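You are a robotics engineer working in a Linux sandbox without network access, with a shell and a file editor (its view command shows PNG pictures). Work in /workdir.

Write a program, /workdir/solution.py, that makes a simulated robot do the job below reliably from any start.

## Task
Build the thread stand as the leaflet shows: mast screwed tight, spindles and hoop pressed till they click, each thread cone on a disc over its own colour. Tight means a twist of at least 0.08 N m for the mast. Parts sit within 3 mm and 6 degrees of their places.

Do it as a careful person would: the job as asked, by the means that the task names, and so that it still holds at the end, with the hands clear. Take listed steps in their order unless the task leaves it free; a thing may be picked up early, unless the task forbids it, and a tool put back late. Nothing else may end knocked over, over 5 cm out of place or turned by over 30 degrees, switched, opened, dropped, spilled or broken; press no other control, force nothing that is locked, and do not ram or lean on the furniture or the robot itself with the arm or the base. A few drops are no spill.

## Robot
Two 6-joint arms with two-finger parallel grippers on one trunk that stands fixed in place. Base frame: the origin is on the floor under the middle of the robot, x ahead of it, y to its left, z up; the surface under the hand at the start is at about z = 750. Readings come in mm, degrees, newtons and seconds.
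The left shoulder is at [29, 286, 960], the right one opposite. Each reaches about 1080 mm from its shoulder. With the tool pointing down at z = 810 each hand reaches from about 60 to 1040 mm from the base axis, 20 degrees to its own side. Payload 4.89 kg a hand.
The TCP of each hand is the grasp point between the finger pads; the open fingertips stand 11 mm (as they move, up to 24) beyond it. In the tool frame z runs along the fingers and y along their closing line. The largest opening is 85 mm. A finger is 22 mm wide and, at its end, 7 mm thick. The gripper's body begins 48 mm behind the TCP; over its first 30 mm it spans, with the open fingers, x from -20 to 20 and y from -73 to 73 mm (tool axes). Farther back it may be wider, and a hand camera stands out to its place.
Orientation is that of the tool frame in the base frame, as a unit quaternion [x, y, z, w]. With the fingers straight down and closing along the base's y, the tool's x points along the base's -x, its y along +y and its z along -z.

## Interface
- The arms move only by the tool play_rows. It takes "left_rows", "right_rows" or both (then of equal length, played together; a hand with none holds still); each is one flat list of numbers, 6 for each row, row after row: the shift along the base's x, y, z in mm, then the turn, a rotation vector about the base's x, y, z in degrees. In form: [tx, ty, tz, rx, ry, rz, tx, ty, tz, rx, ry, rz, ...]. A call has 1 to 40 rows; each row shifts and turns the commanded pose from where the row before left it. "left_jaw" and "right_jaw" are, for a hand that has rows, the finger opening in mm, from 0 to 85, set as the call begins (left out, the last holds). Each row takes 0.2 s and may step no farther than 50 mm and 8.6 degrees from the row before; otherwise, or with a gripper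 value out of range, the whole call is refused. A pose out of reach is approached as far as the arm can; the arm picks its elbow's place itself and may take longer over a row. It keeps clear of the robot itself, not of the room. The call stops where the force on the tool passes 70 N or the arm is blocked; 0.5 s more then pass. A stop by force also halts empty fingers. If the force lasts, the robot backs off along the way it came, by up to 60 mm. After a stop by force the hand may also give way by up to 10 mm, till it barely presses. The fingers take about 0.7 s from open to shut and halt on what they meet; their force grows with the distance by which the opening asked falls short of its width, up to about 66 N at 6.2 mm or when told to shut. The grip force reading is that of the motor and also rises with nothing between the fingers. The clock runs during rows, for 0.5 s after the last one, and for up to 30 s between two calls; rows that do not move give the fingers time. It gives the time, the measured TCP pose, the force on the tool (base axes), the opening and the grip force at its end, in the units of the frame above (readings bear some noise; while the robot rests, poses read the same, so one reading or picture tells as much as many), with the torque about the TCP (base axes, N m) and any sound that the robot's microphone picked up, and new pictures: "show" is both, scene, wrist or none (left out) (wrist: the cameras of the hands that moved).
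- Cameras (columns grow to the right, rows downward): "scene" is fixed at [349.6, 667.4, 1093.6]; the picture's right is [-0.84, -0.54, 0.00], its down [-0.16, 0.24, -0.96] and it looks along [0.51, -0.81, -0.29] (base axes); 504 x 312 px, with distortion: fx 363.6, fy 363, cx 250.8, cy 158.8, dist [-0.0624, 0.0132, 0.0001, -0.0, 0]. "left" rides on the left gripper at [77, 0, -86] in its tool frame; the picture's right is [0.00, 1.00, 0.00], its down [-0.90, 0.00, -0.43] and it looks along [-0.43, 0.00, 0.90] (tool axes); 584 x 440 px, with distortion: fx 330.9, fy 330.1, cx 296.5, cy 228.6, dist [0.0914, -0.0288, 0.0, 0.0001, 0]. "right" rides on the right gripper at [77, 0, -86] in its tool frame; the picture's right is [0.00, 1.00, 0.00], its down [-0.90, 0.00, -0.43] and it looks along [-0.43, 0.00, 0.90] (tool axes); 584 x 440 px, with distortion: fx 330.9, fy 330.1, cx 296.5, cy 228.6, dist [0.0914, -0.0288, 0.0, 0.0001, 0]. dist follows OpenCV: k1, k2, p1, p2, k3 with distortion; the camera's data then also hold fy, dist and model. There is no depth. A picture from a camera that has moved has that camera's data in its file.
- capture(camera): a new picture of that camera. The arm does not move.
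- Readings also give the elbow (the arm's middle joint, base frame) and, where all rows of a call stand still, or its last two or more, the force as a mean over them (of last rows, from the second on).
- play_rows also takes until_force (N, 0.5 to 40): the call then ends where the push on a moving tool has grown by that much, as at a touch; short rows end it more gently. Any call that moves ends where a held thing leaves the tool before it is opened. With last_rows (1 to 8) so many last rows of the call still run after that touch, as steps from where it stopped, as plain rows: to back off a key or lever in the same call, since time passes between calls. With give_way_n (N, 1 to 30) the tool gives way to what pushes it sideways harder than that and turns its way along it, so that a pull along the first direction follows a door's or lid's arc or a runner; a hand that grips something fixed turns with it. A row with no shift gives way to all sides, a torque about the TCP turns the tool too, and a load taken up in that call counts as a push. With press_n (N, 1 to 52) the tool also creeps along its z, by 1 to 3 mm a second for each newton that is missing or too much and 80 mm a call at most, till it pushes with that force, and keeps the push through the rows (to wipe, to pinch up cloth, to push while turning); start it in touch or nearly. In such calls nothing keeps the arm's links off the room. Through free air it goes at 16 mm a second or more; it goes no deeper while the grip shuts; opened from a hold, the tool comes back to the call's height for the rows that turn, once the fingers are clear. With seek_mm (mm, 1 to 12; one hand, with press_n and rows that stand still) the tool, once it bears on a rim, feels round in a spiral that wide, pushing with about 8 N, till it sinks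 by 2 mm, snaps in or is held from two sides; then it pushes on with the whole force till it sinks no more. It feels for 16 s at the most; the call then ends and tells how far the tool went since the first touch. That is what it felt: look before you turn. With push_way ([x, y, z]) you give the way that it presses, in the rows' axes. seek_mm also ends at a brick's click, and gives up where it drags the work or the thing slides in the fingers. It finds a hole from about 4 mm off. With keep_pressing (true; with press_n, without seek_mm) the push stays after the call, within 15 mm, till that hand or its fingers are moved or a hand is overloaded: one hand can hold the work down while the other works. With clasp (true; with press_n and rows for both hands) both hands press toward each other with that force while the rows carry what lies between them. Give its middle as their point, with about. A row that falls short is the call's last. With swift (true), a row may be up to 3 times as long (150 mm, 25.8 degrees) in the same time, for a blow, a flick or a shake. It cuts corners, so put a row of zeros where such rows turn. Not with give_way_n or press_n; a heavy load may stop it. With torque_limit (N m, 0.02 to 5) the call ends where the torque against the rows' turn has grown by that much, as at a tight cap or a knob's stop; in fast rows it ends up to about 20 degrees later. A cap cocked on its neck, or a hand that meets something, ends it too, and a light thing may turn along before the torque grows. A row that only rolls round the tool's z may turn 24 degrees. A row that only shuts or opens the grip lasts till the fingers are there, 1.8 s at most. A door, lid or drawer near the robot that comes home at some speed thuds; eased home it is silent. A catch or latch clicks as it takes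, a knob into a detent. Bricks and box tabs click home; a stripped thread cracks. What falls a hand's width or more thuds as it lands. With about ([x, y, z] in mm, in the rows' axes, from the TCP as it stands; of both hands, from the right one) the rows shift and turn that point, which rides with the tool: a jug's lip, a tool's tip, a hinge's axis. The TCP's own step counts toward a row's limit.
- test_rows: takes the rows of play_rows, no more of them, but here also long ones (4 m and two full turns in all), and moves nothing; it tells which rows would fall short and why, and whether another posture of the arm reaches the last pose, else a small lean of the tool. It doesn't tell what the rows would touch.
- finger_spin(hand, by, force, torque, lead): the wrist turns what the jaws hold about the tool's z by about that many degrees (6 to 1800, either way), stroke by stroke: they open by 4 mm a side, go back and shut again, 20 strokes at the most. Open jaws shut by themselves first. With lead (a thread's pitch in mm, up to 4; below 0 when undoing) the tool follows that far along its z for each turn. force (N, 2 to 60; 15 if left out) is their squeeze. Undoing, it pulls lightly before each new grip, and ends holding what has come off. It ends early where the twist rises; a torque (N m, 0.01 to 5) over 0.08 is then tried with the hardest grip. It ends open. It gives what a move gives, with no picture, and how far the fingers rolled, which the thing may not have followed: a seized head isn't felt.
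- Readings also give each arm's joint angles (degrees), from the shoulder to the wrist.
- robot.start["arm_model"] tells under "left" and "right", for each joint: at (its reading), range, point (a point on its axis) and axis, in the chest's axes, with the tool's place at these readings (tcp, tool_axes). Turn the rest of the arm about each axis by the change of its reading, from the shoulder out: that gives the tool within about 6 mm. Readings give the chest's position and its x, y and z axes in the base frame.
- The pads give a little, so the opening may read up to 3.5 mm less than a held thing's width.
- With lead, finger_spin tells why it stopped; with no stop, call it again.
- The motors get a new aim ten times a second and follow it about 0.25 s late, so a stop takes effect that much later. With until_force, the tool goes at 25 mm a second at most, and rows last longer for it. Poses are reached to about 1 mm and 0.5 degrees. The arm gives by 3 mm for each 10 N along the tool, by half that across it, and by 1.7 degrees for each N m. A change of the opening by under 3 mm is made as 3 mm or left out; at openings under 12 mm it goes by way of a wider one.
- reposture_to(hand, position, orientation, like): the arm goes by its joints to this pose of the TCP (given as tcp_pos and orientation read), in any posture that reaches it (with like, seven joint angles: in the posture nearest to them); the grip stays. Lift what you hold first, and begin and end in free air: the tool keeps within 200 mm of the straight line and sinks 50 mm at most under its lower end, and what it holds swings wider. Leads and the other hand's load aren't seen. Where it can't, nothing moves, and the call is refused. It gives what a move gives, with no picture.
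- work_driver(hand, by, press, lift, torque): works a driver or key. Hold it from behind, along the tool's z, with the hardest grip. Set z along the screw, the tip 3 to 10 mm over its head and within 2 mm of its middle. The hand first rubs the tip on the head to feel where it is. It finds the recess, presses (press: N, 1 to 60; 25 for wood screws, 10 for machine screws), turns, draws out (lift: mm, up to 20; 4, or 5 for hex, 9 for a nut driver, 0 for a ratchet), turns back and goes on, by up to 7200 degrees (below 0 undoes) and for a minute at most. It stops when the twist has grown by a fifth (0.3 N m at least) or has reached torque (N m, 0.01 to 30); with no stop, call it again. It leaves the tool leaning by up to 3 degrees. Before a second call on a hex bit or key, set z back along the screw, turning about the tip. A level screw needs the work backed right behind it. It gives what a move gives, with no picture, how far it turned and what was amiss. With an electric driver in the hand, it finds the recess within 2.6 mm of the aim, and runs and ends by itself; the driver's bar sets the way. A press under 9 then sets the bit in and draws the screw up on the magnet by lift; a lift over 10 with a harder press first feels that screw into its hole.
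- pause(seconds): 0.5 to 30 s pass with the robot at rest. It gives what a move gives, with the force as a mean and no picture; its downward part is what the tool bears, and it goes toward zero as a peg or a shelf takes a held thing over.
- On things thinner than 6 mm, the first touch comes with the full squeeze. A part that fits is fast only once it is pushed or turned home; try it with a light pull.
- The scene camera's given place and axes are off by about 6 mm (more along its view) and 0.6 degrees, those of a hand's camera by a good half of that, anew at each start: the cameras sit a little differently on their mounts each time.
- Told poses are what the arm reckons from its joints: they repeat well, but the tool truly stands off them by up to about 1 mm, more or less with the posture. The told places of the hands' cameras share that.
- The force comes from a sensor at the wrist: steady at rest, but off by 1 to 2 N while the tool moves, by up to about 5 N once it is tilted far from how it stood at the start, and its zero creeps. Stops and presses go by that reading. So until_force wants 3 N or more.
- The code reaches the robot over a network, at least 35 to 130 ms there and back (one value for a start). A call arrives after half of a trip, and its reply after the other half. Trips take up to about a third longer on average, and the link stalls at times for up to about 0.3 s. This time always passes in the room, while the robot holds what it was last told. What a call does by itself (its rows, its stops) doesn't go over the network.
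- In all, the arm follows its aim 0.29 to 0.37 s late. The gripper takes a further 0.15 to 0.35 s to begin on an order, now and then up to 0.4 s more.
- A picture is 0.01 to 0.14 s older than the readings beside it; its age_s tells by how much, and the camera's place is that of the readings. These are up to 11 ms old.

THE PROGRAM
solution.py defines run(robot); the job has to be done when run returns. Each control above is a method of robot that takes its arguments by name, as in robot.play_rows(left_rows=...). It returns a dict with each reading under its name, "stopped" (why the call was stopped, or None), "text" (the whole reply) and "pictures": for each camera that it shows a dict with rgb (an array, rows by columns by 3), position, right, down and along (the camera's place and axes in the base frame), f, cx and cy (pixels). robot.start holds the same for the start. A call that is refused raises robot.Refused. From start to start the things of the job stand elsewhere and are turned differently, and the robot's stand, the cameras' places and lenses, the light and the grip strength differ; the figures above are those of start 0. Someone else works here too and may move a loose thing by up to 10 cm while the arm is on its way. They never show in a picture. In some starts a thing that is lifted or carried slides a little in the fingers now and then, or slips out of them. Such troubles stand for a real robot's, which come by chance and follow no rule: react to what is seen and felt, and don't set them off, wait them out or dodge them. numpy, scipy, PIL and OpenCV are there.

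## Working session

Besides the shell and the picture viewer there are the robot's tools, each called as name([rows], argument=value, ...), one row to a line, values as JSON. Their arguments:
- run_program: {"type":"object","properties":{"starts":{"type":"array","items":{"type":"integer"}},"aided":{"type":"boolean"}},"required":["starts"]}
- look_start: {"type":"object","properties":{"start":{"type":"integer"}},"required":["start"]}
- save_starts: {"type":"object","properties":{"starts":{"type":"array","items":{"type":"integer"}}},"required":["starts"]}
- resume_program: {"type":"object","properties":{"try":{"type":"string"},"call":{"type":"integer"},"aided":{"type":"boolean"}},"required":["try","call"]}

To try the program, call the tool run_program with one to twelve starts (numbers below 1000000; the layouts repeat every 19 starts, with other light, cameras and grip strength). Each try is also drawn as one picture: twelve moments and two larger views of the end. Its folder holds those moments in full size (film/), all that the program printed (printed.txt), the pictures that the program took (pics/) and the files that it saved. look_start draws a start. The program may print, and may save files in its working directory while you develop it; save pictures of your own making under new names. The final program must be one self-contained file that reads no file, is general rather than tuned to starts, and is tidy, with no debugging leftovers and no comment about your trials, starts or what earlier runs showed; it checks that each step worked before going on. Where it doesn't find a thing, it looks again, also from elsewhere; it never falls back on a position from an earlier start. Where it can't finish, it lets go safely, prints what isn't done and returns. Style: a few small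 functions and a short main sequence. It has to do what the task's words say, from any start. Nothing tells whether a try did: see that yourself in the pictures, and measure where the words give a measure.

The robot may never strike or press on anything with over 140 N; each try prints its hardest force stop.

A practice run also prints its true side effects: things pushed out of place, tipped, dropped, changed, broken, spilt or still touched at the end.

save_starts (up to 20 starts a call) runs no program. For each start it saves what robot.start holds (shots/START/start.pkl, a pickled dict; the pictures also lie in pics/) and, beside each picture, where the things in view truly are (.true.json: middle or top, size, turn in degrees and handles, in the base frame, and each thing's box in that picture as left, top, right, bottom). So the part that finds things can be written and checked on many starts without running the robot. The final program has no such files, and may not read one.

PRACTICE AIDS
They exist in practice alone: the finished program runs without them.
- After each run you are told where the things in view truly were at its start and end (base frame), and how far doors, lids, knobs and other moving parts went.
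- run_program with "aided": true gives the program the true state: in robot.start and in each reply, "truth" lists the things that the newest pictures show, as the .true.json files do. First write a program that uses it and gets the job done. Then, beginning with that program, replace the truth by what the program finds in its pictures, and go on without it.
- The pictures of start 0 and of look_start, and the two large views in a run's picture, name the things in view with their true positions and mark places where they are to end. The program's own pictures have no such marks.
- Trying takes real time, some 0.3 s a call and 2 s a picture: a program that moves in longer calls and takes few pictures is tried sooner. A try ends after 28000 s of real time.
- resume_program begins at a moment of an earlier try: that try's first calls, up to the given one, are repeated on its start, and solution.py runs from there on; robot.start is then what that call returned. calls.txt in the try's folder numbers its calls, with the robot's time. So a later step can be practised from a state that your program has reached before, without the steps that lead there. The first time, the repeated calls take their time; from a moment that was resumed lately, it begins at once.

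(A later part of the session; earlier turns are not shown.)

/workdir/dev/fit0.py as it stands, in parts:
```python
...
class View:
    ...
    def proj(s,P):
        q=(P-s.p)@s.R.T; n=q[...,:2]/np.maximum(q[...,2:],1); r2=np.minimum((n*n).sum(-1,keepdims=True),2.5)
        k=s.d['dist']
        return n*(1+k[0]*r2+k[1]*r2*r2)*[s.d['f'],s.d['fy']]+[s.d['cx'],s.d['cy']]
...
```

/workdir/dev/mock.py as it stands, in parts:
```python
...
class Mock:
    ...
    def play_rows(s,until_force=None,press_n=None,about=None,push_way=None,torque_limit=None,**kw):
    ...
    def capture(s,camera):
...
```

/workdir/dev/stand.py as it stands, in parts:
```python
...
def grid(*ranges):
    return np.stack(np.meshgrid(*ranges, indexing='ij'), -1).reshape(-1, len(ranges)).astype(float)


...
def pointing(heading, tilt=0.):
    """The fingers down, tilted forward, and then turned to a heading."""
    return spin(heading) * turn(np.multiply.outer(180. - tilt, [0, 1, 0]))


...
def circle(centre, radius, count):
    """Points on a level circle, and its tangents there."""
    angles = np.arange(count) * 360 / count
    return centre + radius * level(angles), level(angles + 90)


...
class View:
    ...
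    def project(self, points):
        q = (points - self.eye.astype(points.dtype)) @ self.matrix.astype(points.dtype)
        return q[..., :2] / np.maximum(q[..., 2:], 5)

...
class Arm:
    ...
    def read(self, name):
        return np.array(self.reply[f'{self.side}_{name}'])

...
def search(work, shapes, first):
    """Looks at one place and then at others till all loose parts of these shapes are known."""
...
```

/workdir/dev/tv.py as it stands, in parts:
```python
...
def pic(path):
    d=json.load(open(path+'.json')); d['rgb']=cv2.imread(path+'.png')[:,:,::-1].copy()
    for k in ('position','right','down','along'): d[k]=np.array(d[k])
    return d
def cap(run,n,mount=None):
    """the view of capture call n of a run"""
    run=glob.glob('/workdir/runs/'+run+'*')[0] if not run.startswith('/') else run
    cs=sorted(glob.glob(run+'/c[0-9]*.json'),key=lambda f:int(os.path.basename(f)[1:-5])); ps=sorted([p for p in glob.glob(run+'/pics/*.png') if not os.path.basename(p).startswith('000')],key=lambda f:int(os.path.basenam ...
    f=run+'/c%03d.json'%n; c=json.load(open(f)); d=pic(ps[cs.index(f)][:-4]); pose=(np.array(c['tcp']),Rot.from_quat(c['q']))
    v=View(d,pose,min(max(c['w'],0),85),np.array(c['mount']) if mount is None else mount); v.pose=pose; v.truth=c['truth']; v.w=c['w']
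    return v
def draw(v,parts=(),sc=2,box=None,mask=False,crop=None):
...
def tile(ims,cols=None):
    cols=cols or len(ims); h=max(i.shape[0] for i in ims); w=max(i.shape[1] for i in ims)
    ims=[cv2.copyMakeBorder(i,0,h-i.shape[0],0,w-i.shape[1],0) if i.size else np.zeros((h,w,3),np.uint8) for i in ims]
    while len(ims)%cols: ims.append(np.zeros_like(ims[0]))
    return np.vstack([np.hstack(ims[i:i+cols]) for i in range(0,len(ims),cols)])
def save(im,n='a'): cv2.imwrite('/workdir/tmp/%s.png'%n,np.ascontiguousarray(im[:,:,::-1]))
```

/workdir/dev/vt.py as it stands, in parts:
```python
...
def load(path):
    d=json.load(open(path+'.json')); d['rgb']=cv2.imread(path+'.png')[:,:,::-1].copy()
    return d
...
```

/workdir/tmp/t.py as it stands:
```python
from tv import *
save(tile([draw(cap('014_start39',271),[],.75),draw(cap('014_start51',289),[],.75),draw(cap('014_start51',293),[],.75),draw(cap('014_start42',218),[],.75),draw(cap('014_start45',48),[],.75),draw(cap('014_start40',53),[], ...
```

```bash
cd /workdir; cat > dev/m6.py <<'E'
import re,glob,numpy as np
from tv import *
rows=[]
for f in sorted(glob.glob('/workdir/runs/01[234]*/log.txt')):
    L=open(f).read().split('\n'); base=None; name=None
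    for i,l in enumerate(L):
        m=re.match(r'check_base True base\[(.*?)\]',l)
        if m: base=np.array(m.group(1).split(),float)
        if l.startswith('plan'): name=l.split()[1].split('[')[0]
        if l.startswith('hover') and name!='mast' and not name.startswith('hoop'):
            for l2 in L[i+1:i+4]:
                m=re.search(r'#\d+ t\d+ (\w) play until_force.*?\[(.*?)\] h(-?\d+) l(\d+)',l2)
                if m:
                    p=np.array(m.group(2).split(),float); h=float(m.group(3)); rest=np.array(re.search(r'\[(.*?)\]',l).group(1).split(),float)
                    loc=pointing(h).inv().apply(np.r_[base[:2],959]-p)
                    rows.append((name[:4],f.split('/')[-2],m.group(1),int(m.group(4)),*loc.round(0),round(p[2]-rest[2],1))); break
for n in ('spin','disc','cone'):
    R=[r for r in rows if r[0]==n]; print(n,len(R))
    print(sorted([(int(r[4]),int(r[5]),int(r[6]),r[3],r[7]) for r in R]))
E
dev/py dev/m6.py | sed 's/np.float64//g; s/[()]//g; s/, /,/g' | cut -c1-2500; ls runs/014_start47/film runs/014_start40/film
```

```text
spin 38
[-49,-41,-98,0,-0.3,-49,-41,-97,0,0.9,-49,40,-97,0,1.6,-48,-43,-64,0,-3.3,-48,-42,-99,1,1.7,-48,43,-96,0,1.7,-47,-44,-97,0,-0.4,-47,-42,-98,0,-0.2,-47,43,-96,0,1.8,-47,44,-97,0,1.6,-45,46,-99,1,-0.5,-45,46,-96,0,0.2,-44,46,-97,0,-0.5,-43,48,-96,0,2.4,-42,-48,-96,0,1.6,42,-48,-97,0,2.2,42,-48,-97,1,4.1,42,49,-98,0,0.3,43,-47,-97,0,1.2,43,-47,-94,0,4.4,44,48,-98,0,-0.1,45,44,-89,0,9.6,46,-45,-96,0,2.6,46,-44,-98,0,-0.1,46,-44,-97,1,0.9,46,44,-98,0,0.0,46,45,-96,0,2.3,46,45,-96,0,2.4,47,-43,-97,0,1.7,47,43,-99,1,1.7,48,-43,-98,0,0.4,48,-43,-98,1,0.1,48,-42,-97,0,1.1,49,-42,-93,0,5.2,49,41,-97,0,1.5,49,42,-96,0,2.0,49,42,-95,0,1.7,49,42,-62,0,-2.8]
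disc 27
[-68,-5,-131,9,-2.7,-68,3,-132,9,-2.3,-68,4,-133,8,-3.4,-68,5,-131,10,-3.8,-67,-3,-130,9,-3.4,-67,-2,-130,8,-3.4,-67,-1,-132,8,-3.1,-67,-1,-131,8,-2.8,-67,2,-131,9,-3.2,-67,3,-66,8,63.1,-67,4,-130,8,-2.1,-66,-4,-133,8,-3.7,-66,-1,-133,8,-3.6,-66,5,-131,8,-3.6,-66,5,-131,8,-1.8,-65,-2,-131,8,-2.2,-65,-1,-133,8,-3.0,-65,2,-133,8,-3.6,-65,2,-133,8,-3.1,-36,53,-133,0,-3.0,-34,-54,-132,0,-3.7,-33,55,-133,1,-2.9,32,-55,-132,1,-4.0,34,-55,-131,0,-3.2,36,-53,-132,1,-3.5,36,54,-132,0,-3.6,37,-53,-134,1,-3.7]
cone 7
[-65,-5,-107,8,1.1,-65,-2,-107,8,1.3,-65,4,-106,8,1.0,-65,5,-107,8,0.3,-64,-6,-107,8,0.7,-64,3,-107,7,0.7,35,-54,-107,0,1.1]
runs/014_start40/film:
00_0s.png
01_11s.png
02_34s.png
03_48s.png
04_80s.png
05_103s.png
06_126s.png
07_141s.png
08_170s.png
09_190s.png
10_227s.png
11_271s.png

runs/014_start47/film:
00_0s.png
01_19s.png
02_39s.png
03_65s.png
04_100s.png
05_113s.png
06_135s.png
07_151s.png
08_235s.png
09_339s.png
10_378s.png
11_440s.png
```

```bash
cd /workdir; dev/lg 014_start47 'plan mast' 34 200 | tail -24; cat > tmp/x.py <<'E'
from tv import *
a=cv2.imread('/workdir/runs/014_start47/film/09_339s.png')[:,:,::-1]; print(a.shape)
v=cap('014_start47',77); b=draw(v,[],1.6)
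v=cap('014_start40',53); c=draw(v,[],1.6)
save(tile([b,c],2))
E
dev/py tmp/x.py
```

```text
 #53 picture
check_load True [-1.3 0.7 0.7] m0.35 near0.35 far0.22 mast[ 934.1 -199.2 802.0] l0 h-0 
 #54 t148 r rows=17 [733.7 15.0 944.2] h1 l8 F [-0.5 -0.6 -0.1] Mz 0.0 w 16.0 42.0 
 #55 picture
check_load False [0.1 0.0 0.7] m0.20 near0.20 far0.11 mast[736.4 15.4 806.4] l0 h3 
check_base True base[734.6 16.6 749.8] l0 h33 err[-1.4 0.6 -0.2] m0.87 
hover rest [732.4 16.5 923.6] 
 #56 t151 r rows=6 [732.2 16.1 928.2] h2 l8 F [-0.3 0.1 0.2] Mz 0.0 w 16.0 41.6 
 #57 t152 r until_force=5 rows=5 [733.0 16.2 924.0] h1 l8 F [-0.6 -0.3 1.2] Mz -0.01 w 16.0 42.0 ['stopped in row 4 (right hand): the force on the tool changed by as much as was asked; the commanded p
 #58 t156 r rows=18 [737.1 18.5 923.1] h-119 l8 F [2.9 3.4 1.5] Mz 0.04 w 16.0 42.1 
 #59 t158 r until_force=9 rows=7 [737.2 18.5 923.1] h-119 l8 F [0.4 1.1 1.3] Mz 0.02 w 16.0 41.7 ['stopped in row 6 (right hand): the force on the tool changed by as much as was asked; the commanded p
thread_bites True 
 #60 t160 r rows=6 jaw=31.6 [737.2 18.5 923.1] h-119 l8 F [-0.2 0.3 0.6] Mz 0.03 w 31.7 0.1 
 #61 t162 r rows=6 [740.8 26.2 992.6] h-119 l8 F [-0.2 -0.5 0.0] Mz -0.03 w 31.7 0.1 
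 #62 t167 r rows=21 jaw=31.6 [ 735.0 17.1 1015.8] h0 l0 F [-0.4 -0.2 -0.2] Mz -0.01 w 31.7 0.1 
 #63 t172 r until_force=5 rows=18 [735.1 17.0 945.5] h-0 l0 F [-0.2 -0.3 0.4] Mz 0.0 w 31.7 0.1 
 #64 t235 r fing by=1800 force=20 torque=0.1 lead=1.2 [736.1 16.2 942.6] h-131 l1 F [-0.5 -0.5 0.8] Mz -0.02 w 24.8 0.0 ['fingers rolled: 1030.0', 'strokes: 7']
 #65 t297 r fing by=1800 force=20 torque=0.1 lead=1.2 [736.4 16.9 939.8] h-131 l0 F [-0.7 -0.7 -0.4] Mz 0.0 w 24.8 0.1 ['fingers rolled: 900.0', 'strokes: 6']
 #66 t322 r fing by=1800 force=20 torque=0.1 lead=1.2 [735.2 16.4 939.8] h-7 l0 F [-0.5 -0.3 0.3] Mz 0.0 w 24.8 0.0 ['fingers rolled: 110.0', 'strokes: 3', 'stopped: the twist at the wrist rose to the
 #67 t324 r rows=6 jaw=40.8 [735.2 16.4 939.8] h-7 l0 F [-0.4 0.0 0.5] Mz 0.0 w 40.8 0.1 
 #68 t326 r rows=6 [ 734.7 16.0 1010.0] h-7 l0 F [-0.6 -0.2 0.4] Mz -0.02 w 40.8 0.1 
plan spindle[ 813.7 -200.1 762.0] l0 h0 err[-1.3 -0.1 0.0] -> right held [-0.0 0.0 88.5] t0 
 #69 t329 r rows=14 jaw=23.8 [ 813.8 -199.9 920.7] h44 l0 F [-0.3 -0.8 0.4] Mz 0.0 w 23.7 0.1 
 #70 picture
(400, 640, 3)
```

View /workdir/tmp/a.png

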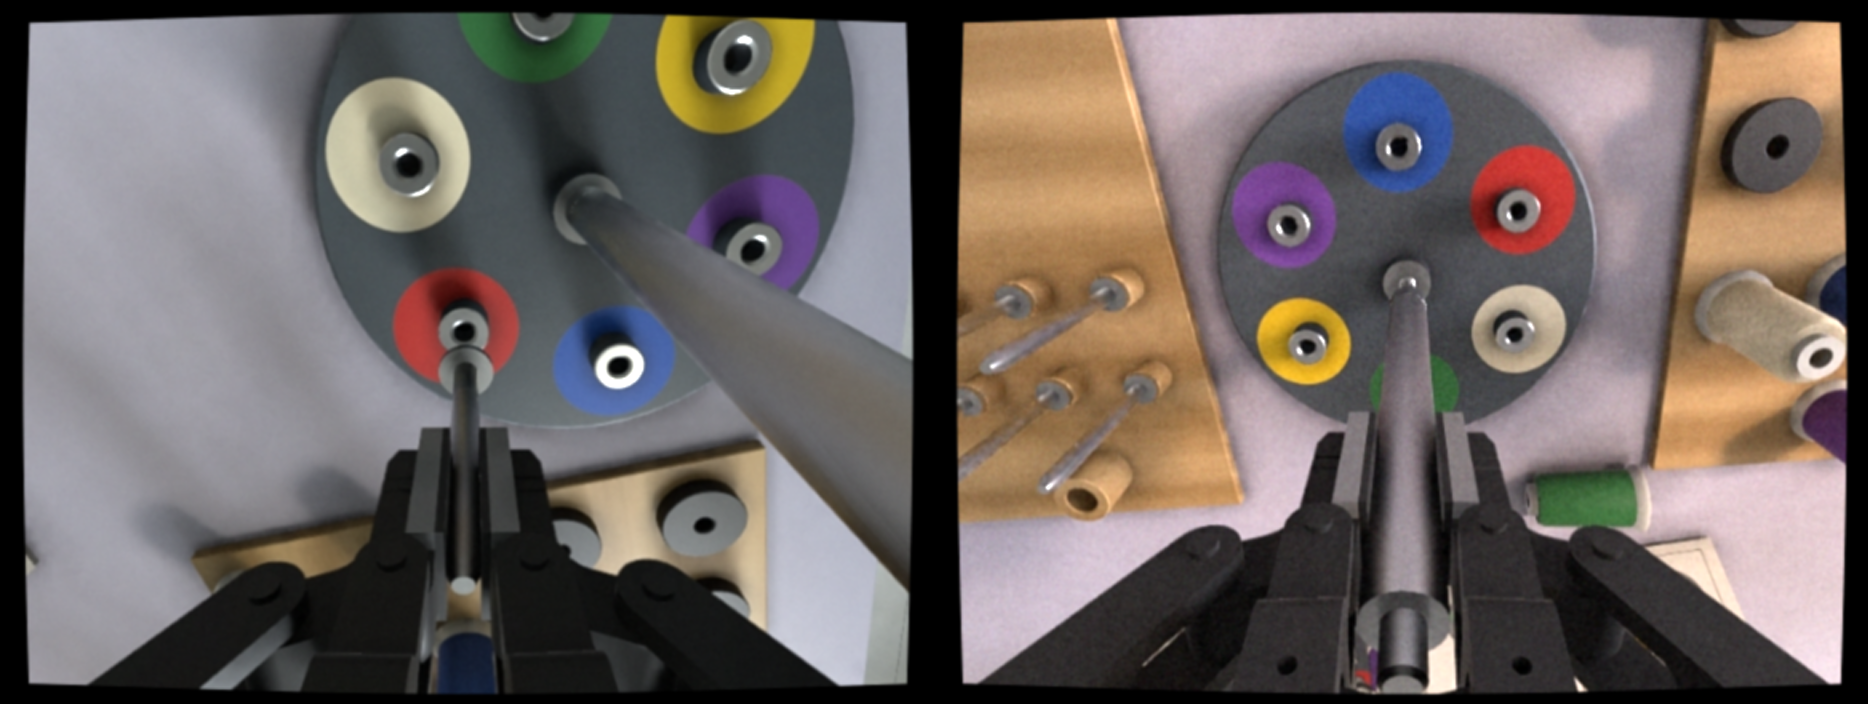

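```bash
cd /workdir; dev/tr 014_start47 0 0 9; python3 - <<'E'
import json
for n in (72,75,77):
    c=json.load(open('/workdir/runs/014_start47/c%03d.json'%n)); print(n,c['tcp'],[(t['name'],t['centre'],t['tilt']) for t in c['truth'] if 'spindle' in t['name'] or 'base' in t['name']])
E
sed -n 76,82p runs/014_start47/calls.txt | cut -c1-250; ls runs/014_start47 | grep -v '^c[0-9]'; dev/lg 014_start40 '#7[5-9] ' 60 150 | grep -v 'rows=3 \|rows=2[01] ' | cut -c1-150 | sed -n 8,40p
```

```text
== 014_start47
PRINT Trying again: the spindle does not go on.
 #93 t368 r rows=3 [787.9 49.9 901.6] h77 l0 F [-0.3 -0.6 -0.5] w 8.0 41.8 
 #94 t373 r rows=20 [814.0 -200.9 899.8] h43 l0 F [-0.3 -0.1 0.0] w 8.0 41.9 
 #95 t376 r uf=5 rows=14 [814.0 -200.1 865.7] h43 l0 F [0.0 -0.6 1.1] w 8.0 43.2 ['stopped in row 10: touch
 #96 t378 r rows=6 jaw=23.8 [814.0 -200.1 865.7] h43 l0 F [0.2 -0.3 0.5] w 23.7 0.0 
 #97 t380 r rows=6 [813.4 -200.6 935.5] h43 l0 F [-0.1 -0.2 0.0] w 23.7 0.2 
 #98 t384 r rows=20 jaw=85.0 [759.3 -113.4 1021.2] h-45 l9 F [-0.4 -0.2 0.6] w 85.1 0.1 
#99  #100 t388 r rows=14 jaw=85.0 [788.3 -200.0 1065.3] h0 l7 F [-0.5 -0.2 -0.6] w 85.1 0.0 
#101 72 [813.7, -200.1, 850.3] [('thread stand base', [736.0, 16.0, 768.0], 0), ('spindle', [815.0, -150.0, 813.0], 0), ('spindle', [815.0, -200.0, 813.0], 0), ('spindle', [815.0, -250.0, 813.0], 0)]
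75 [813.3, -199.6, 894.4] [('thread stand base', [736.0, 16.0, 768.0], 0), ('spindle', [815.0, -150.0, 813.0], 0), ('spindle', [814.0, -199.0, 857.0], 0), ('spindle', [815.0, -250.0, 813.0], 0)]
77 [788.4, 51.3, 885.7] [('thread stand base', [736.0, 16.0, 768.0], 0), ('spindle', [815.0, -150.0, 813.0], 0), ('spindle', [788.0, 52.0, 849.0], 0), ('spindle', [815.0, -250.0, 813.0], 0)]
76 343.9 s play_rows
77 344.0 s capture
78 346.1 s play_rows
79 347.2 s play_rows
80 348.6 s play_rows
81 350.5 s play_rows
82 351.8 s play_rows
calls.txt
film
film.png
log.txt
pics
printed.txt
solution.py
 #83 t221 r rows=6 [ 785.2 -300.8 996.8] h-3 l0 F [ 0.3 -0.5 -0.4] Mz -0.01 w 32.1 0.1 
 #84 t224 r rows=12 jaw=85.0 [ 728.1 -214.3 1020.7] h-45 l9 F [ 0.8 -0.9 -0.5] Mz -0.02 w 85.2 0.1 
 #85 picture
 #86 t227 r rows=14 jaw=85.0 [ 758.9 -300.7 1065.8] h-0 l7 F [ 0.2 -0.5 -0.3] Mz 0.0 w 85.2 0.1 
 #87 picture
 #88 t231 r rows=14 jaw=85.0 [ 728.5 -386.9 1020.2] h45 l10 F [0.1 0.0 0.2] Mz 0.03 w 85.2 0.1 
 #89 picture
find_parts mast 1/1
 mast[ 754.0 -332.0 771.2] l94 h27 m0.68 (28.9s)
plan mast[ 754.0 -332.0 771.2] l94 h27 -> None 
PRINT Trying again: there is no way to take the mast.
 #90 t263 r rows=15 jaw=85.0 [ 673.0 -300.1 1020.5] h-45 l10 F [ 0.3 -1.0 -0.4] Mz 0.0 w 85.2 0.0 
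 #91 picture
 #92 t267 r rows=14 jaw=85.0 [ 702.6 -386.9 1065.5] h-0 l7 F [-0.1 -0.9 0.5] Mz -0.01 w 85.2 0.1 
 #93 picture
 #94 t270 r rows=14 jaw=85.0 [ 672.3 -472.9 1021.5] h45 l9 F [-0.3 -0.6 0.3] Mz 0.04 w 85.2 0.1 
 #95 picture
find_parts mast 1/1
 mast[ 752.3 -331.3 770.7] l93 h31 m0.59 (27.2s)
plan mast[ 752.3 -331.3 770.7] l93 h31 -> None 
PRINT Trying again: there is no way to take the mast.
Traceback (most recent call last):
 File "/workdir/dev/harness.py", line 66, in run
 try: (main or S.run)(Bot(robot))
 ~~~~~~~~~~~~~~~^^^^^^^^^^^^
 File "/workdir/dev/stand.py", line 971, in run
 mount_next(work, todo)
 ~~~~~~~~~~^^^^^^^^^^^^
 File "/workdir/dev/stand.py", line 959, in mount_next
 raise Trouble(f'no {shape.name} could be mounted')
stand.Trouble: no mast could be mounted

END real 405 cpu 80 sim 270
```

```bash
cd /workdir; cat > tmp/x.py <<'E'
from tv import *
ims=[]
for l in range(19):
    a=cv2.imread('/workdir/shots/%d/pics/000_left.png'%l)[:,:,::-1].astype(np.float32); a=np.clip(a*150/np.percentile(a,70),0,255).astype(np.uint8)
    a=cv2.resize(a[100:,100:],None,fx=.8,fy=.8,interpolation=cv2.INTER_AREA).copy(); cv2.putText(a,str(l),(5,22),0,.8,(255,255,0),2); ims.append(a)
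save(tile(ims,5))
E
dev/py tmp/x.py; python3 - <<'E'
import pickle
s=pickle.load(open('/workdir/shots/0/start.pkl','rb')); print(s['arm_model']['right']['range'],s['arm_model']['right']['at'],s['arm_model']['left']['range'])
E
```

```text
[[-170.0, 170.0], [-95.0, 112.0], [0.0, 0.0], [2.0, 164.0], [-66.0, 273.0], [-170.0, 170.0], [-175.0, 175.0]] [0.18, 24.05, 0.0, 79.57, 103.6, 90.0, 0.27] [[-170.0, 170.0], [-95.0, 112.0], [0.0, 0.0], [2.0, 164.0], [-66.0, 273.0], [-170.0, 170.0], [-175.0, 175.0]]
```

View /workdir/tmp/a.png

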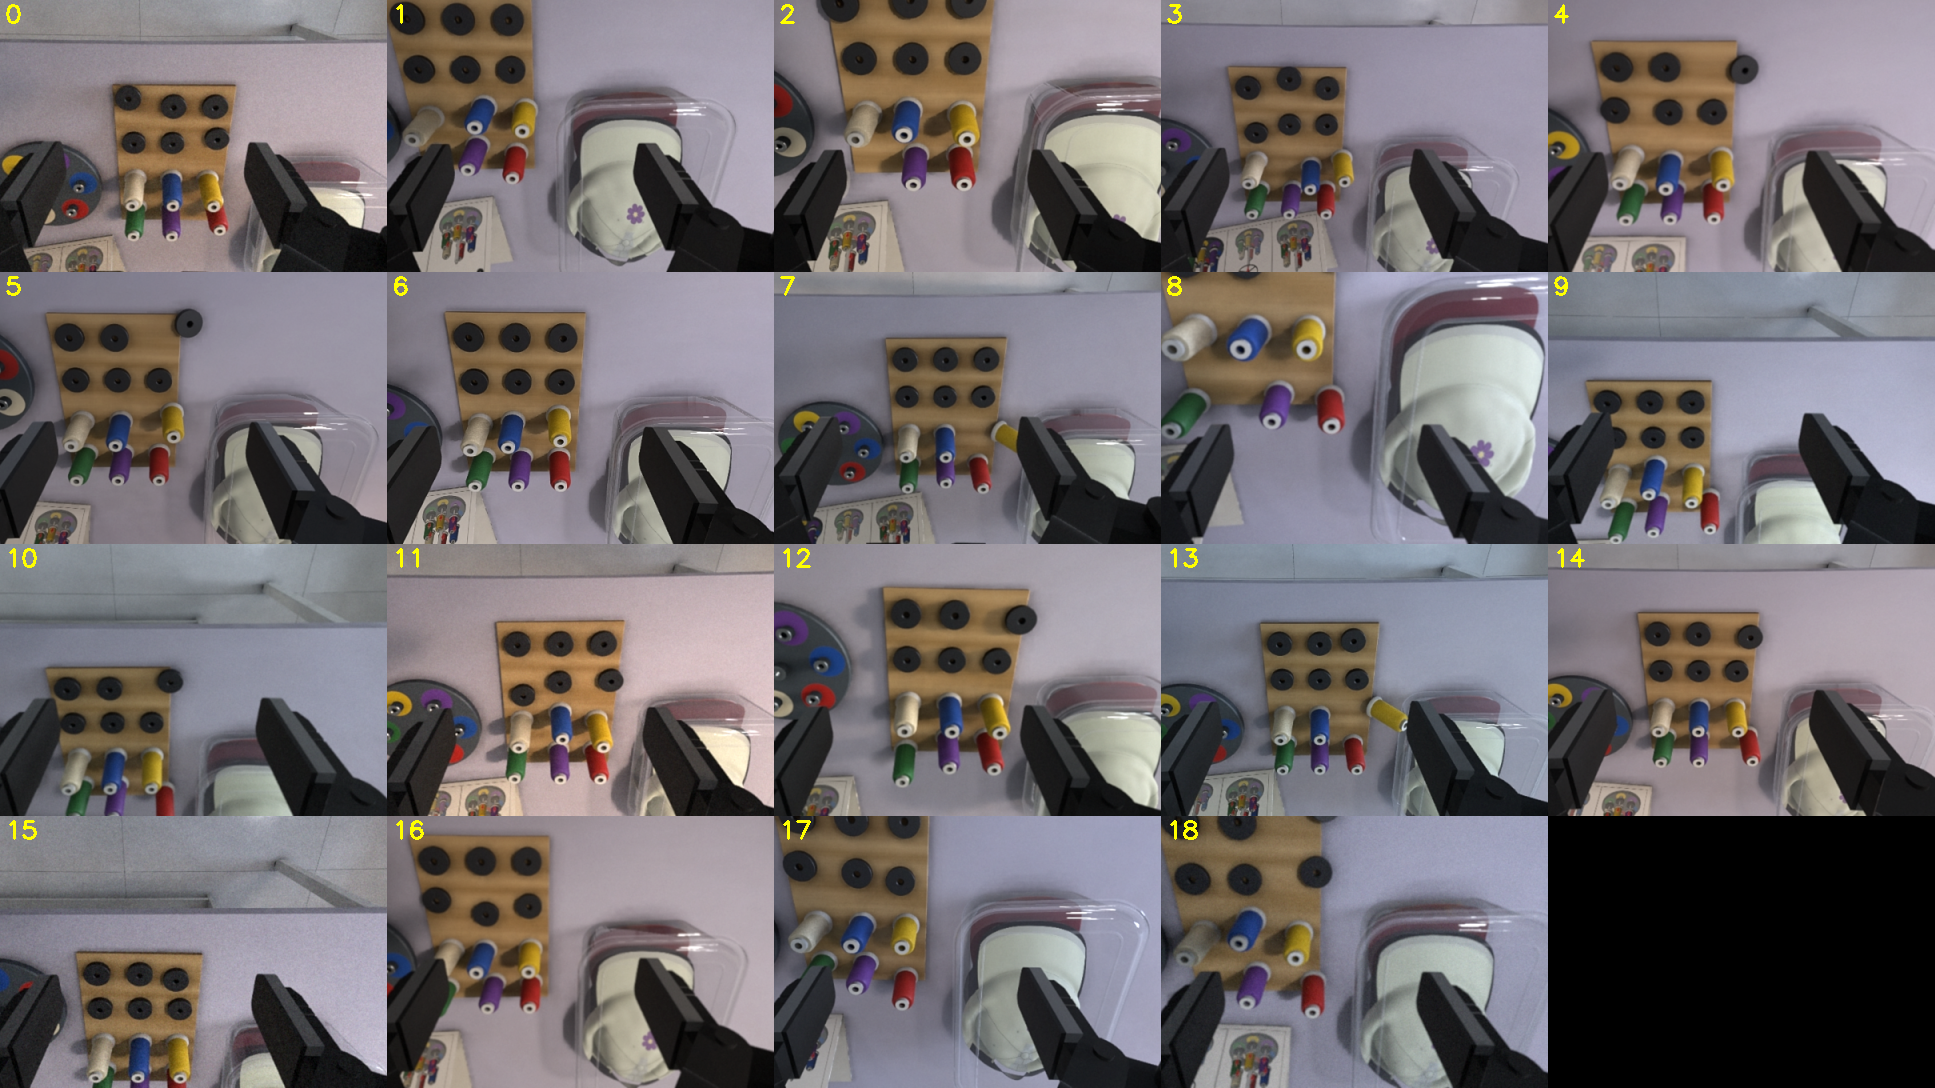

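```bash
cd /workdir; cat solution.py; cp solution.py dev/stub.py; cat > solution.py <<'E'
import numpy as np
def run(robot):
    print([k for k in robot.start if 'left' not in k and 'right' not in k])
    r=robot.play_rows(right_rows=[0,0,8,0,0,0]*2+[0]*12)
    r=robot.capture(camera='right'); print([(t['name'],t['centre'],t['tilt'],t['yaw']) for t in r['truth'] if 'spindle' in t['name']])
    r=robot.play_rows(right_rows=[-15,0,10,0,0,0]*3+[0]*12)
    r=robot.capture(camera='right'); r=robot.capture(camera='scene')
E
```

```text
import sys; sys.path.insert(0,'/workdir/dev')
from harness import run
```

resume_program(try="014_start40", call=58, aided=true)

```text
start 40: the program ran to its end; ended at 154 s after 5 calls; force stops 0; side effects: stand mast is still touched; picture: runs/015_start40/film.png
truly, at the start (base frame, mm): thread stand base middle [719.0, -100.0, 768.0], turned 3.0 degrees; cone disc middle [550.0, 218.0, 763.0], turned -90.0 degrees; purple thread cone middle [777.0, 150.0, 792.0], turned -90.0 degrees; cone disc middle [550.0, 150.0, 763.0], turned -90.0 degrees; yellow thread cone middle [705.0, 218.0, 792.0], turned -90.0 degrees; cone disc middle [555.0, 68.0, 763.0], turned 12.0 degrees; green thread cone middle [825.0, 3.0, 768.0], turned 9.0 degrees; cone disc middle [622.0, 218.0, 763.0], turned -90.0 degrees; cream thread cone middle [705.0, 82.0, 792.0], turned -90.0 degrees; cone disc middle [622.0, 150.0, 763.0], turned -90.0 degrees; red thread cone middle [777.0, 218.0, 792.0], turned -90.0 degrees; cone disc middle [622.0, 82.0, 763.0], turned -90.0 degrees; blue thread cone middle [699.0, 141.0, 792.0], turned 92.0 degrees; spindle middle [665.0, -250.0, 813.0], turned -90.0 degrees; spindle middle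 [665.0, -300.0, 813.0], turned -90.0 degrees; spindle middle [665.0, -350.0, 813.0], turned -90.0 degrees
truly, at the end (base frame, mm): thread stand base middle [671.0, -97.0, 768.0], turned -1.0 degrees; cone disc middle [550.0, 218.0, 763.0], turned -90.0 degrees; purple thread cone middle [777.0, 150.0, 792.0], turned -90.0 degrees; cone disc middle [550.0, 150.0, 763.0], turned -90.0 degrees; yellow thread cone middle [705.0, 218.0, 792.0], turned -90.0 degrees; cone disc middle [555.0, 68.0, 763.0], turned 12.0 degrees; green thread cone middle [825.0, 3.0, 768.0], turned 9.0 degrees; cone disc middle [622.0, 218.0, 763.0], turned -90.0 degrees; cream thread cone middle [705.0, 82.0, 792.0], turned -90.0 degrees; cone disc middle [622.0, 150.0, 763.0], turned -90.0 degrees; red thread cone middle [777.0, 218.0, 792.0], turned -90.0 degrees; cone disc middle [622.0, 82.0, 763.0], turned -90.0 degrees; blue thread cone middle [699.0, 141.0, 792.0], turned 92.0 degrees; spindle middle [665.0, -250.0, 813.0], turned -90.0 degrees; spindle middle [665.0, -300.0, 813.0], turned -90.0 degrees; spindle middle [665.0, -350.0, 813.0], turned -90.0 degrees
['stopped', 'text', 'clock', 'chest position', 'chest axes', 'truth', 'pictures', 'arm_model']
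[('spindle', [665.0, -250.0, 813.0], 0, -90.0), ('spindle', [665.0, -300.0, 813.0], 0, -90.0), ('spindle', [665.0, -350.0, 813.0], 0, -90.0)]
```

resume_program(try="014_start47", call=80, aided=true)

```text
start 47: the program ran to its end; ended at 352 s after 5 calls; force stops 0; side effects: spindle1 is still touched; picture: runs/016_start47/film.png
truly, at the start (base frame, mm): thread stand base middle [866.0, 20.0, 768.0], turned -91.0 degrees; cone disc middle [700.0, 318.0, 763.0], turned -90.0 degrees; purple thread cone middle [927.0, 250.0, 792.0], turned -90.0 degrees; cone disc middle [700.0, 250.0, 763.0], turned -90.0 degrees; yellow thread cone middle [855.0, 318.0, 792.0], turned -90.0 degrees; cone disc middle [700.0, 182.0, 763.0], turned -90.0 degrees; green thread cone middle [942.0, 184.0, 792.0], turned -99.0 degrees; cone disc middle [772.0, 318.0, 763.0], turned -90.0 degrees; cream thread cone middle [855.0, 182.0, 792.0], turned -90.0 degrees; cone disc middle [772.0, 250.0, 763.0], turned -90.0 degrees; red thread cone middle [919.0, 349.0, 792.0], turned 5.0 degrees; cone disc middle [772.0, 182.0, 763.0], turned -90.0 degrees; blue thread cone middle [836.0, 249.0, 792.0], turned -159.0 degrees; spindle middle [815.0, -150.0, 813.0], turned -90.0 degrees; spindle middle [815.0, -200.0, 813.0], turned -90.0 degrees; spindle middle [815.0, -250.0, 813.0], turned -90.0 degrees
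truly, at the end (base frame, mm): thread stand base middle [736.0, 16.0, 768.0], turned -87.0 degrees; cone disc middle [700.0, 318.0, 763.0], turned -90.0 degrees; purple thread cone middle [927.0, 250.0, 792.0], turned -90.0 degrees; cone disc middle [700.0, 250.0, 763.0], turned -90.0 degrees; yellow thread cone middle [855.0, 318.0, 792.0], turned -90.0 degrees; cone disc middle [700.0, 182.0, 763.0], turned -90.0 degrees; green thread cone middle [942.0, 184.0, 792.0], turned -99.0 degrees; cone disc middle [772.0, 318.0, 763.0], turned -90.0 degrees; cream thread cone middle [855.0, 182.0, 792.0], turned -90.0 degrees; cone disc middle [772.0, 250.0, 763.0], turned -90.0 degrees; red thread cone middle [919.0, 349.0, 792.0], turned 5.0 degrees; cone disc middle [772.0, 182.0, 763.0], turned -90.0 degrees; blue thread cone middle [836.0, 249.0, 792.0], turned -159.0 degrees; spindle middle [815.0, -150.0, 813.0], turned -90.0 degrees; spindle middle [742.0, 53.0, 876.0], turned -58.0 degrees; spindle middle [815.0, -250.0, 813.0], turned -90.0 degrees
['stopped', 'text', 'clock', 'chest position', 'chest axes', 'truth', 'pictures', 'arm_model']
[('spindle', [815.0, -150.0, 813.0], 0, -90.0), ('spindle', [788.0, 53.0, 846.0], 4, -58.0), ('spindle', [815.0, -250.0, 813.0], 0, -90.0)]
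```

```bash
cd /workdir; cp dev/stub.py solution.py; ls runs/015_start40/pics runs/016_start47/pics | grep png | tr '\n' ' '; cat > tmp/x.py <<'E'
from tv import *
ims=[]
for r,n in (('015_start40',53),('016_start47',77)):
    ims.append(cv2.imread(sorted(glob.glob('/workdir/runs/%s/pics/%03d_right.png'%(r.replace('015','014').replace('016','014'),n+1)))[0])[:,:,::-1] if glob.glob('/workdir/runs/%s/pics/%03d_right.png'%(r.replace('015','014').replace('016','014'),n+1)) else np.zeros((440,584,3),np.uint8))
    for f in sorted(glob.glob('/workdir/runs/%s/pics/*right.png'%r))[-2:]: ims.append(cv2.imread(f)[:,:,::-1])
save(tile([cv2.resize(np.clip(i*150./max(np.percentile(i,70),1),0,255).astype(np.uint8)[100:,140:440],None,fx=1.7,fy=1.7,interpolation=cv2.INTER_CUBIC) for i in ims],3))
E
dev/py tmp/x.py; ls runs/014_start40/pics | grep png | tail -12 | tr '\n' ' '
```

```text
079_right.png 081_right.png 082_scene.png 107_right.png 109_right.png 110_scene.png 049_right.png 058_right.png 061_right.png 063_right.png 067_right.png 069_right.png 109_right.png 112_right.png 114_right.png 117_right.png 119_right.png 121_right.png 
```

View /workdir/tmp/a.png

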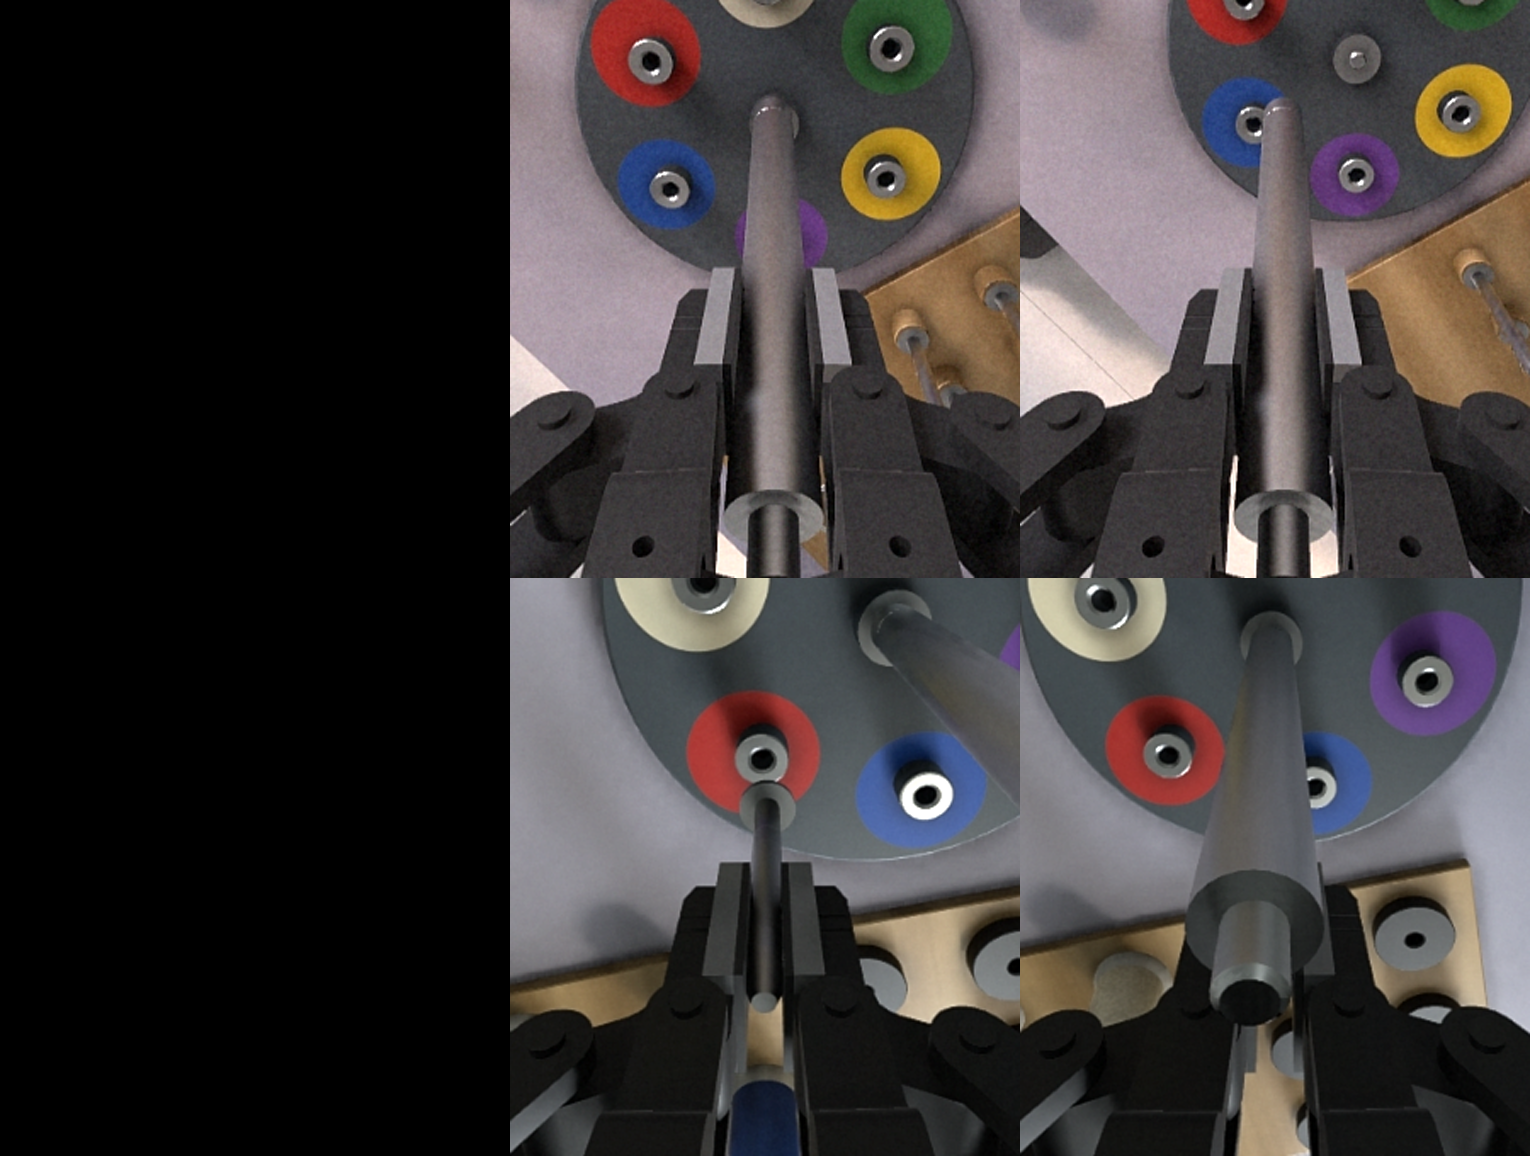

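```bash
cd /workdir; for r in 39 41 51; do grep -B7 'PRINT.*met something' runs/014_start$r/log.txt | grep 'plan\|stopped' | sed 's/; the commanded.*//; s/  */ /g; s/the force on the tool changed by as much as was asked/touch/' | cut -c1-150 | head -4; done; python3 - <<'E'
import json,glob
names=set()
for l in (1,3,7,13):
  for f in glob.glob('/workdir/shots/%d/pics/*left.true.json'%l):
    for t in json.load(open(f))['things']:
        if 'yellow' in t['name'] or 'red' in t['name']: print(l,t['name'],t['centre'],t['tilt'],t['foot_top_z'])
E
grep -n picture runs/014_start51/log.txt | sed -n 10,17p | tr '\n' ' '; cat > tmp/x.py <<'E'
from tv import *
import re
n=[int(re.search(r'#(\d+)',l).group(1)) for l in open('/workdir/runs/014_start51/log.txt') if 'picture' in l and '#' in l][10:13]
ims=[]
for k in n:
    v=cap('014_start51',k); im=draw(v,[],1.1).copy()
    for z,c in((750,(0,255,0)),(870,(255,0,0))):
        for p in grid(np.arange(700,1001,50),[350,400,450],[z]):
            u=(v.project(p)*1.1).astype(int); cv2.circle(im,tuple(map(int,u)),2,c,-1)
            if p[0] in(700,900): cv2.putText(im,'%d,%d'%(p[0],p[1]),tuple(map(int,u)),0,.35,c,1)
    ims.append(im)
save(tile(ims,3))
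E
dev/py tmp/x.py
```

```text
plan cone3[688.4 343.7 758.0] l0 h0 err[-0.6 0.7 0.5] -> left held [ 7.0 0.0 60.7] t8 
 #272 t769 l play until_force=5 rows=20 [684.5 343.9 830.8] h-2 l8 F [ 0.2 -0.5 -0.1] Mz 0.01 w 50.2 0.1 ['stopped in row 18 (left hand): touch
plan cone3[688.3 343.6 758.0] l0 h0 err[-0.7 0.6 0.5] -> left held [ 7.0 0.0 60.7] t8 
 #283 t798 l play until_force=5 rows=20 [684.7 343.1 827.9] h2 l8 F [-0.6 -1.2 0.4] Mz 0.04 w 50.2 0.1 ['stopped in row 19 (left hand): touch
plan cone3[800.9 249.3 758.0] l0 h-0 err[0.9 0.3 0.5] -> left held [ 7.0 0.0 60.7] t8 
 #288 t806 l play until_force=5 rows=20 [797.0 250.4 835.8] h-22 l8 F [-0.1 -0.6 2.2] Mz 0.03 w 49.7 0.0 ['stopped in row 17 (left hand): touch
plan cone3[800.7 249.1 758.0] l0 h-0 err[0.7 0.1 0.5] -> left held [ 7.0 -0.0 60.7] t8 
 #299 t834 l play until_force=5 rows=20 [799.2 249.5 831.9] h-25 l8 F [0.4 0.1 2.2] Mz 0.01 w 50.4 0.1 ['stopped in row 18 (left hand): touch
plan cone4[783.4 253.6 758.0] l21 h-1 err[0.1 1.8 1.2] -> left held [ 7.0 -0.0 60.7] t8 
 #296 t822 l play until_force=5 rows=21 [774.6 291.9 883.5] h47 l16 F [-0.1 -0.9 2.9] Mz 0.04 w 50.0 0.1 ['stopped in row 3 (left hand): touch
plan cone4[783.4 253.2 757.4] l21 h-1 err[0.2 1.6 0.6] -> left held [ 7.0 -0.0 60.7] t8 
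 #307 t850 l play until_force=5 rows=21 [775.3 293.0 884.0] h47 l16 F [ 0.5 -0.3 1.9] Mz 0.03 w 50.0 0.0 ['stopped in row 3 (left hand): touch
1 yellow thread cone [689.0, 343.0, 792.0] 0 [758.0, 827.0]
1 red thread cone [774.0, 324.0, 792.0] 0 [758.0, 827.0]
3 yellow thread cone [800.0, 249.0, 792.0] 0 [758.0, 827.0]
3 red thread cone [877.0, 218.0, 792.0] 0 [758.0, 827.0]
7 yellow thread cone [747.0, 374.0, 790.0] 38 [746.0, 833.0]
7 red thread cone [827.0, 318.0, 792.0] 0 [758.0, 827.0]
13 yellow thread cone [782.0, 275.0, 789.0] 38 [746.0, 833.0]
13 red thread cone [877.0, 218.0, 792.0] 0 [758.0, 827.0]
25:  #22 picture 28:  #24 picture 30:  #26 picture 32:  #28 picture 49:  #31 picture 51:  #33 picture 53:  #35 picture 66:  #37 picture 
```

View /workdir/tmp/a.png

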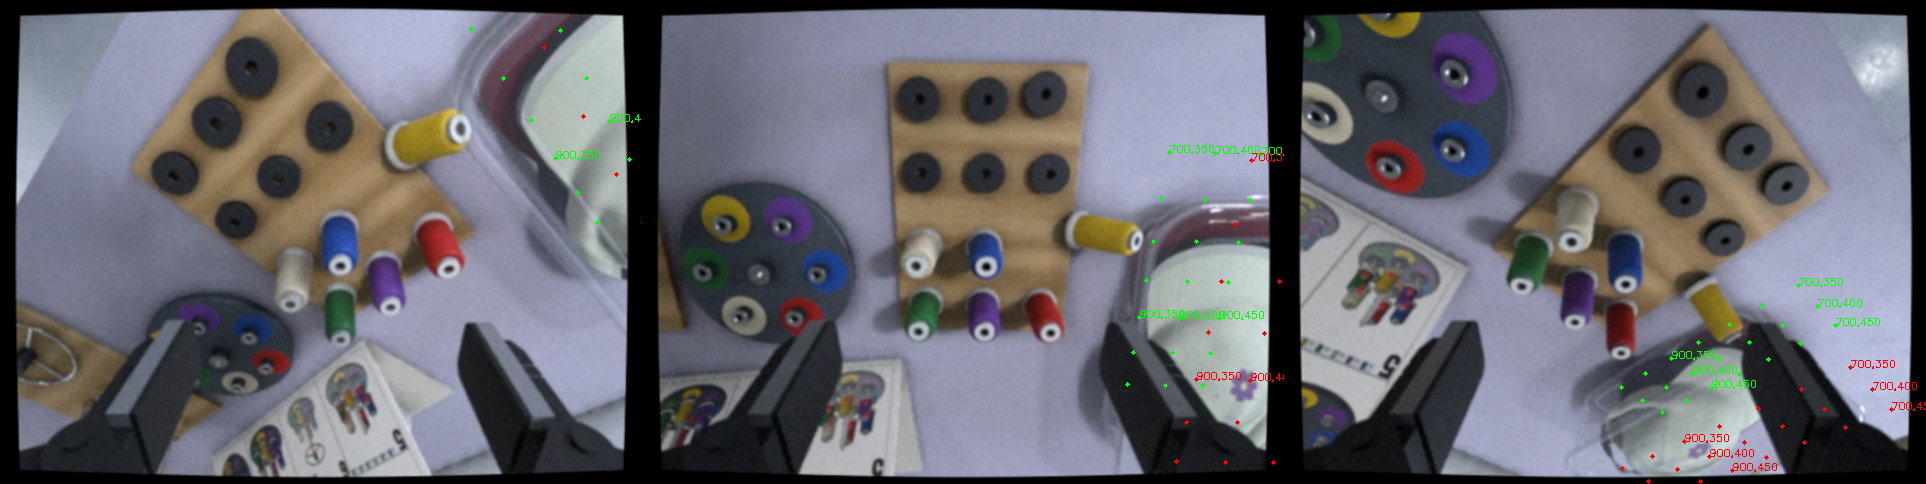

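```bash
cd /workdir; cat > tmp/x.py <<'E'
from tv import *
import re
ims=[]
def wire(im,proj,sc):
    for z,c in((750,(0,255,0)),(850,(255,255,0)),(875,(255,0,0))):
        for y in (300,):
            P=np.array([[1000,y,z],[770,y,z],[770,y+200,z]],float); P=np.vstack([np.linspace(a,b,12) for a,b in zip(P,P[1:])])
            cv2.polylines(im,[np.int32(proj(P)*sc)],False,c,1)
for k in (24,26,28):
    v=cap('014_start51',k); im=draw(v,[],2).copy(); wire(im,v.project,2)
    u=(v.project(np.array([800,310,820.]))*2).astype(int); ims.append(im[max(u[1]-300,0):u[1]+300,max(u[0]-300,0):u[0]+300])
d=pic('/workdir/shots/13/pics/000_scene'); A=np.array([d['right'],d['down'],d['along']])
def pr(P):
    q=(P-d['position'])@A.T; q=q[:,:2]/q[:,2:]; r=(q*q).sum(1,keepdims=True); return q*(1+d['dist'][0]*r+d['dist'][1]*r*r)*d['f']+[d['cx'],d['cy']]
im=cv2.resize(np.clip(d['rgb']*1.5,0,255).astype(np.uint8),None,fx=3,fy=3,interpolation=cv2.INTER_CUBIC); wire(im,pr,3); ims.append(im[330:930,:600])
save(tile(ims,2))
E
dev/py tmp/x.py
```

```text
(no output)
```

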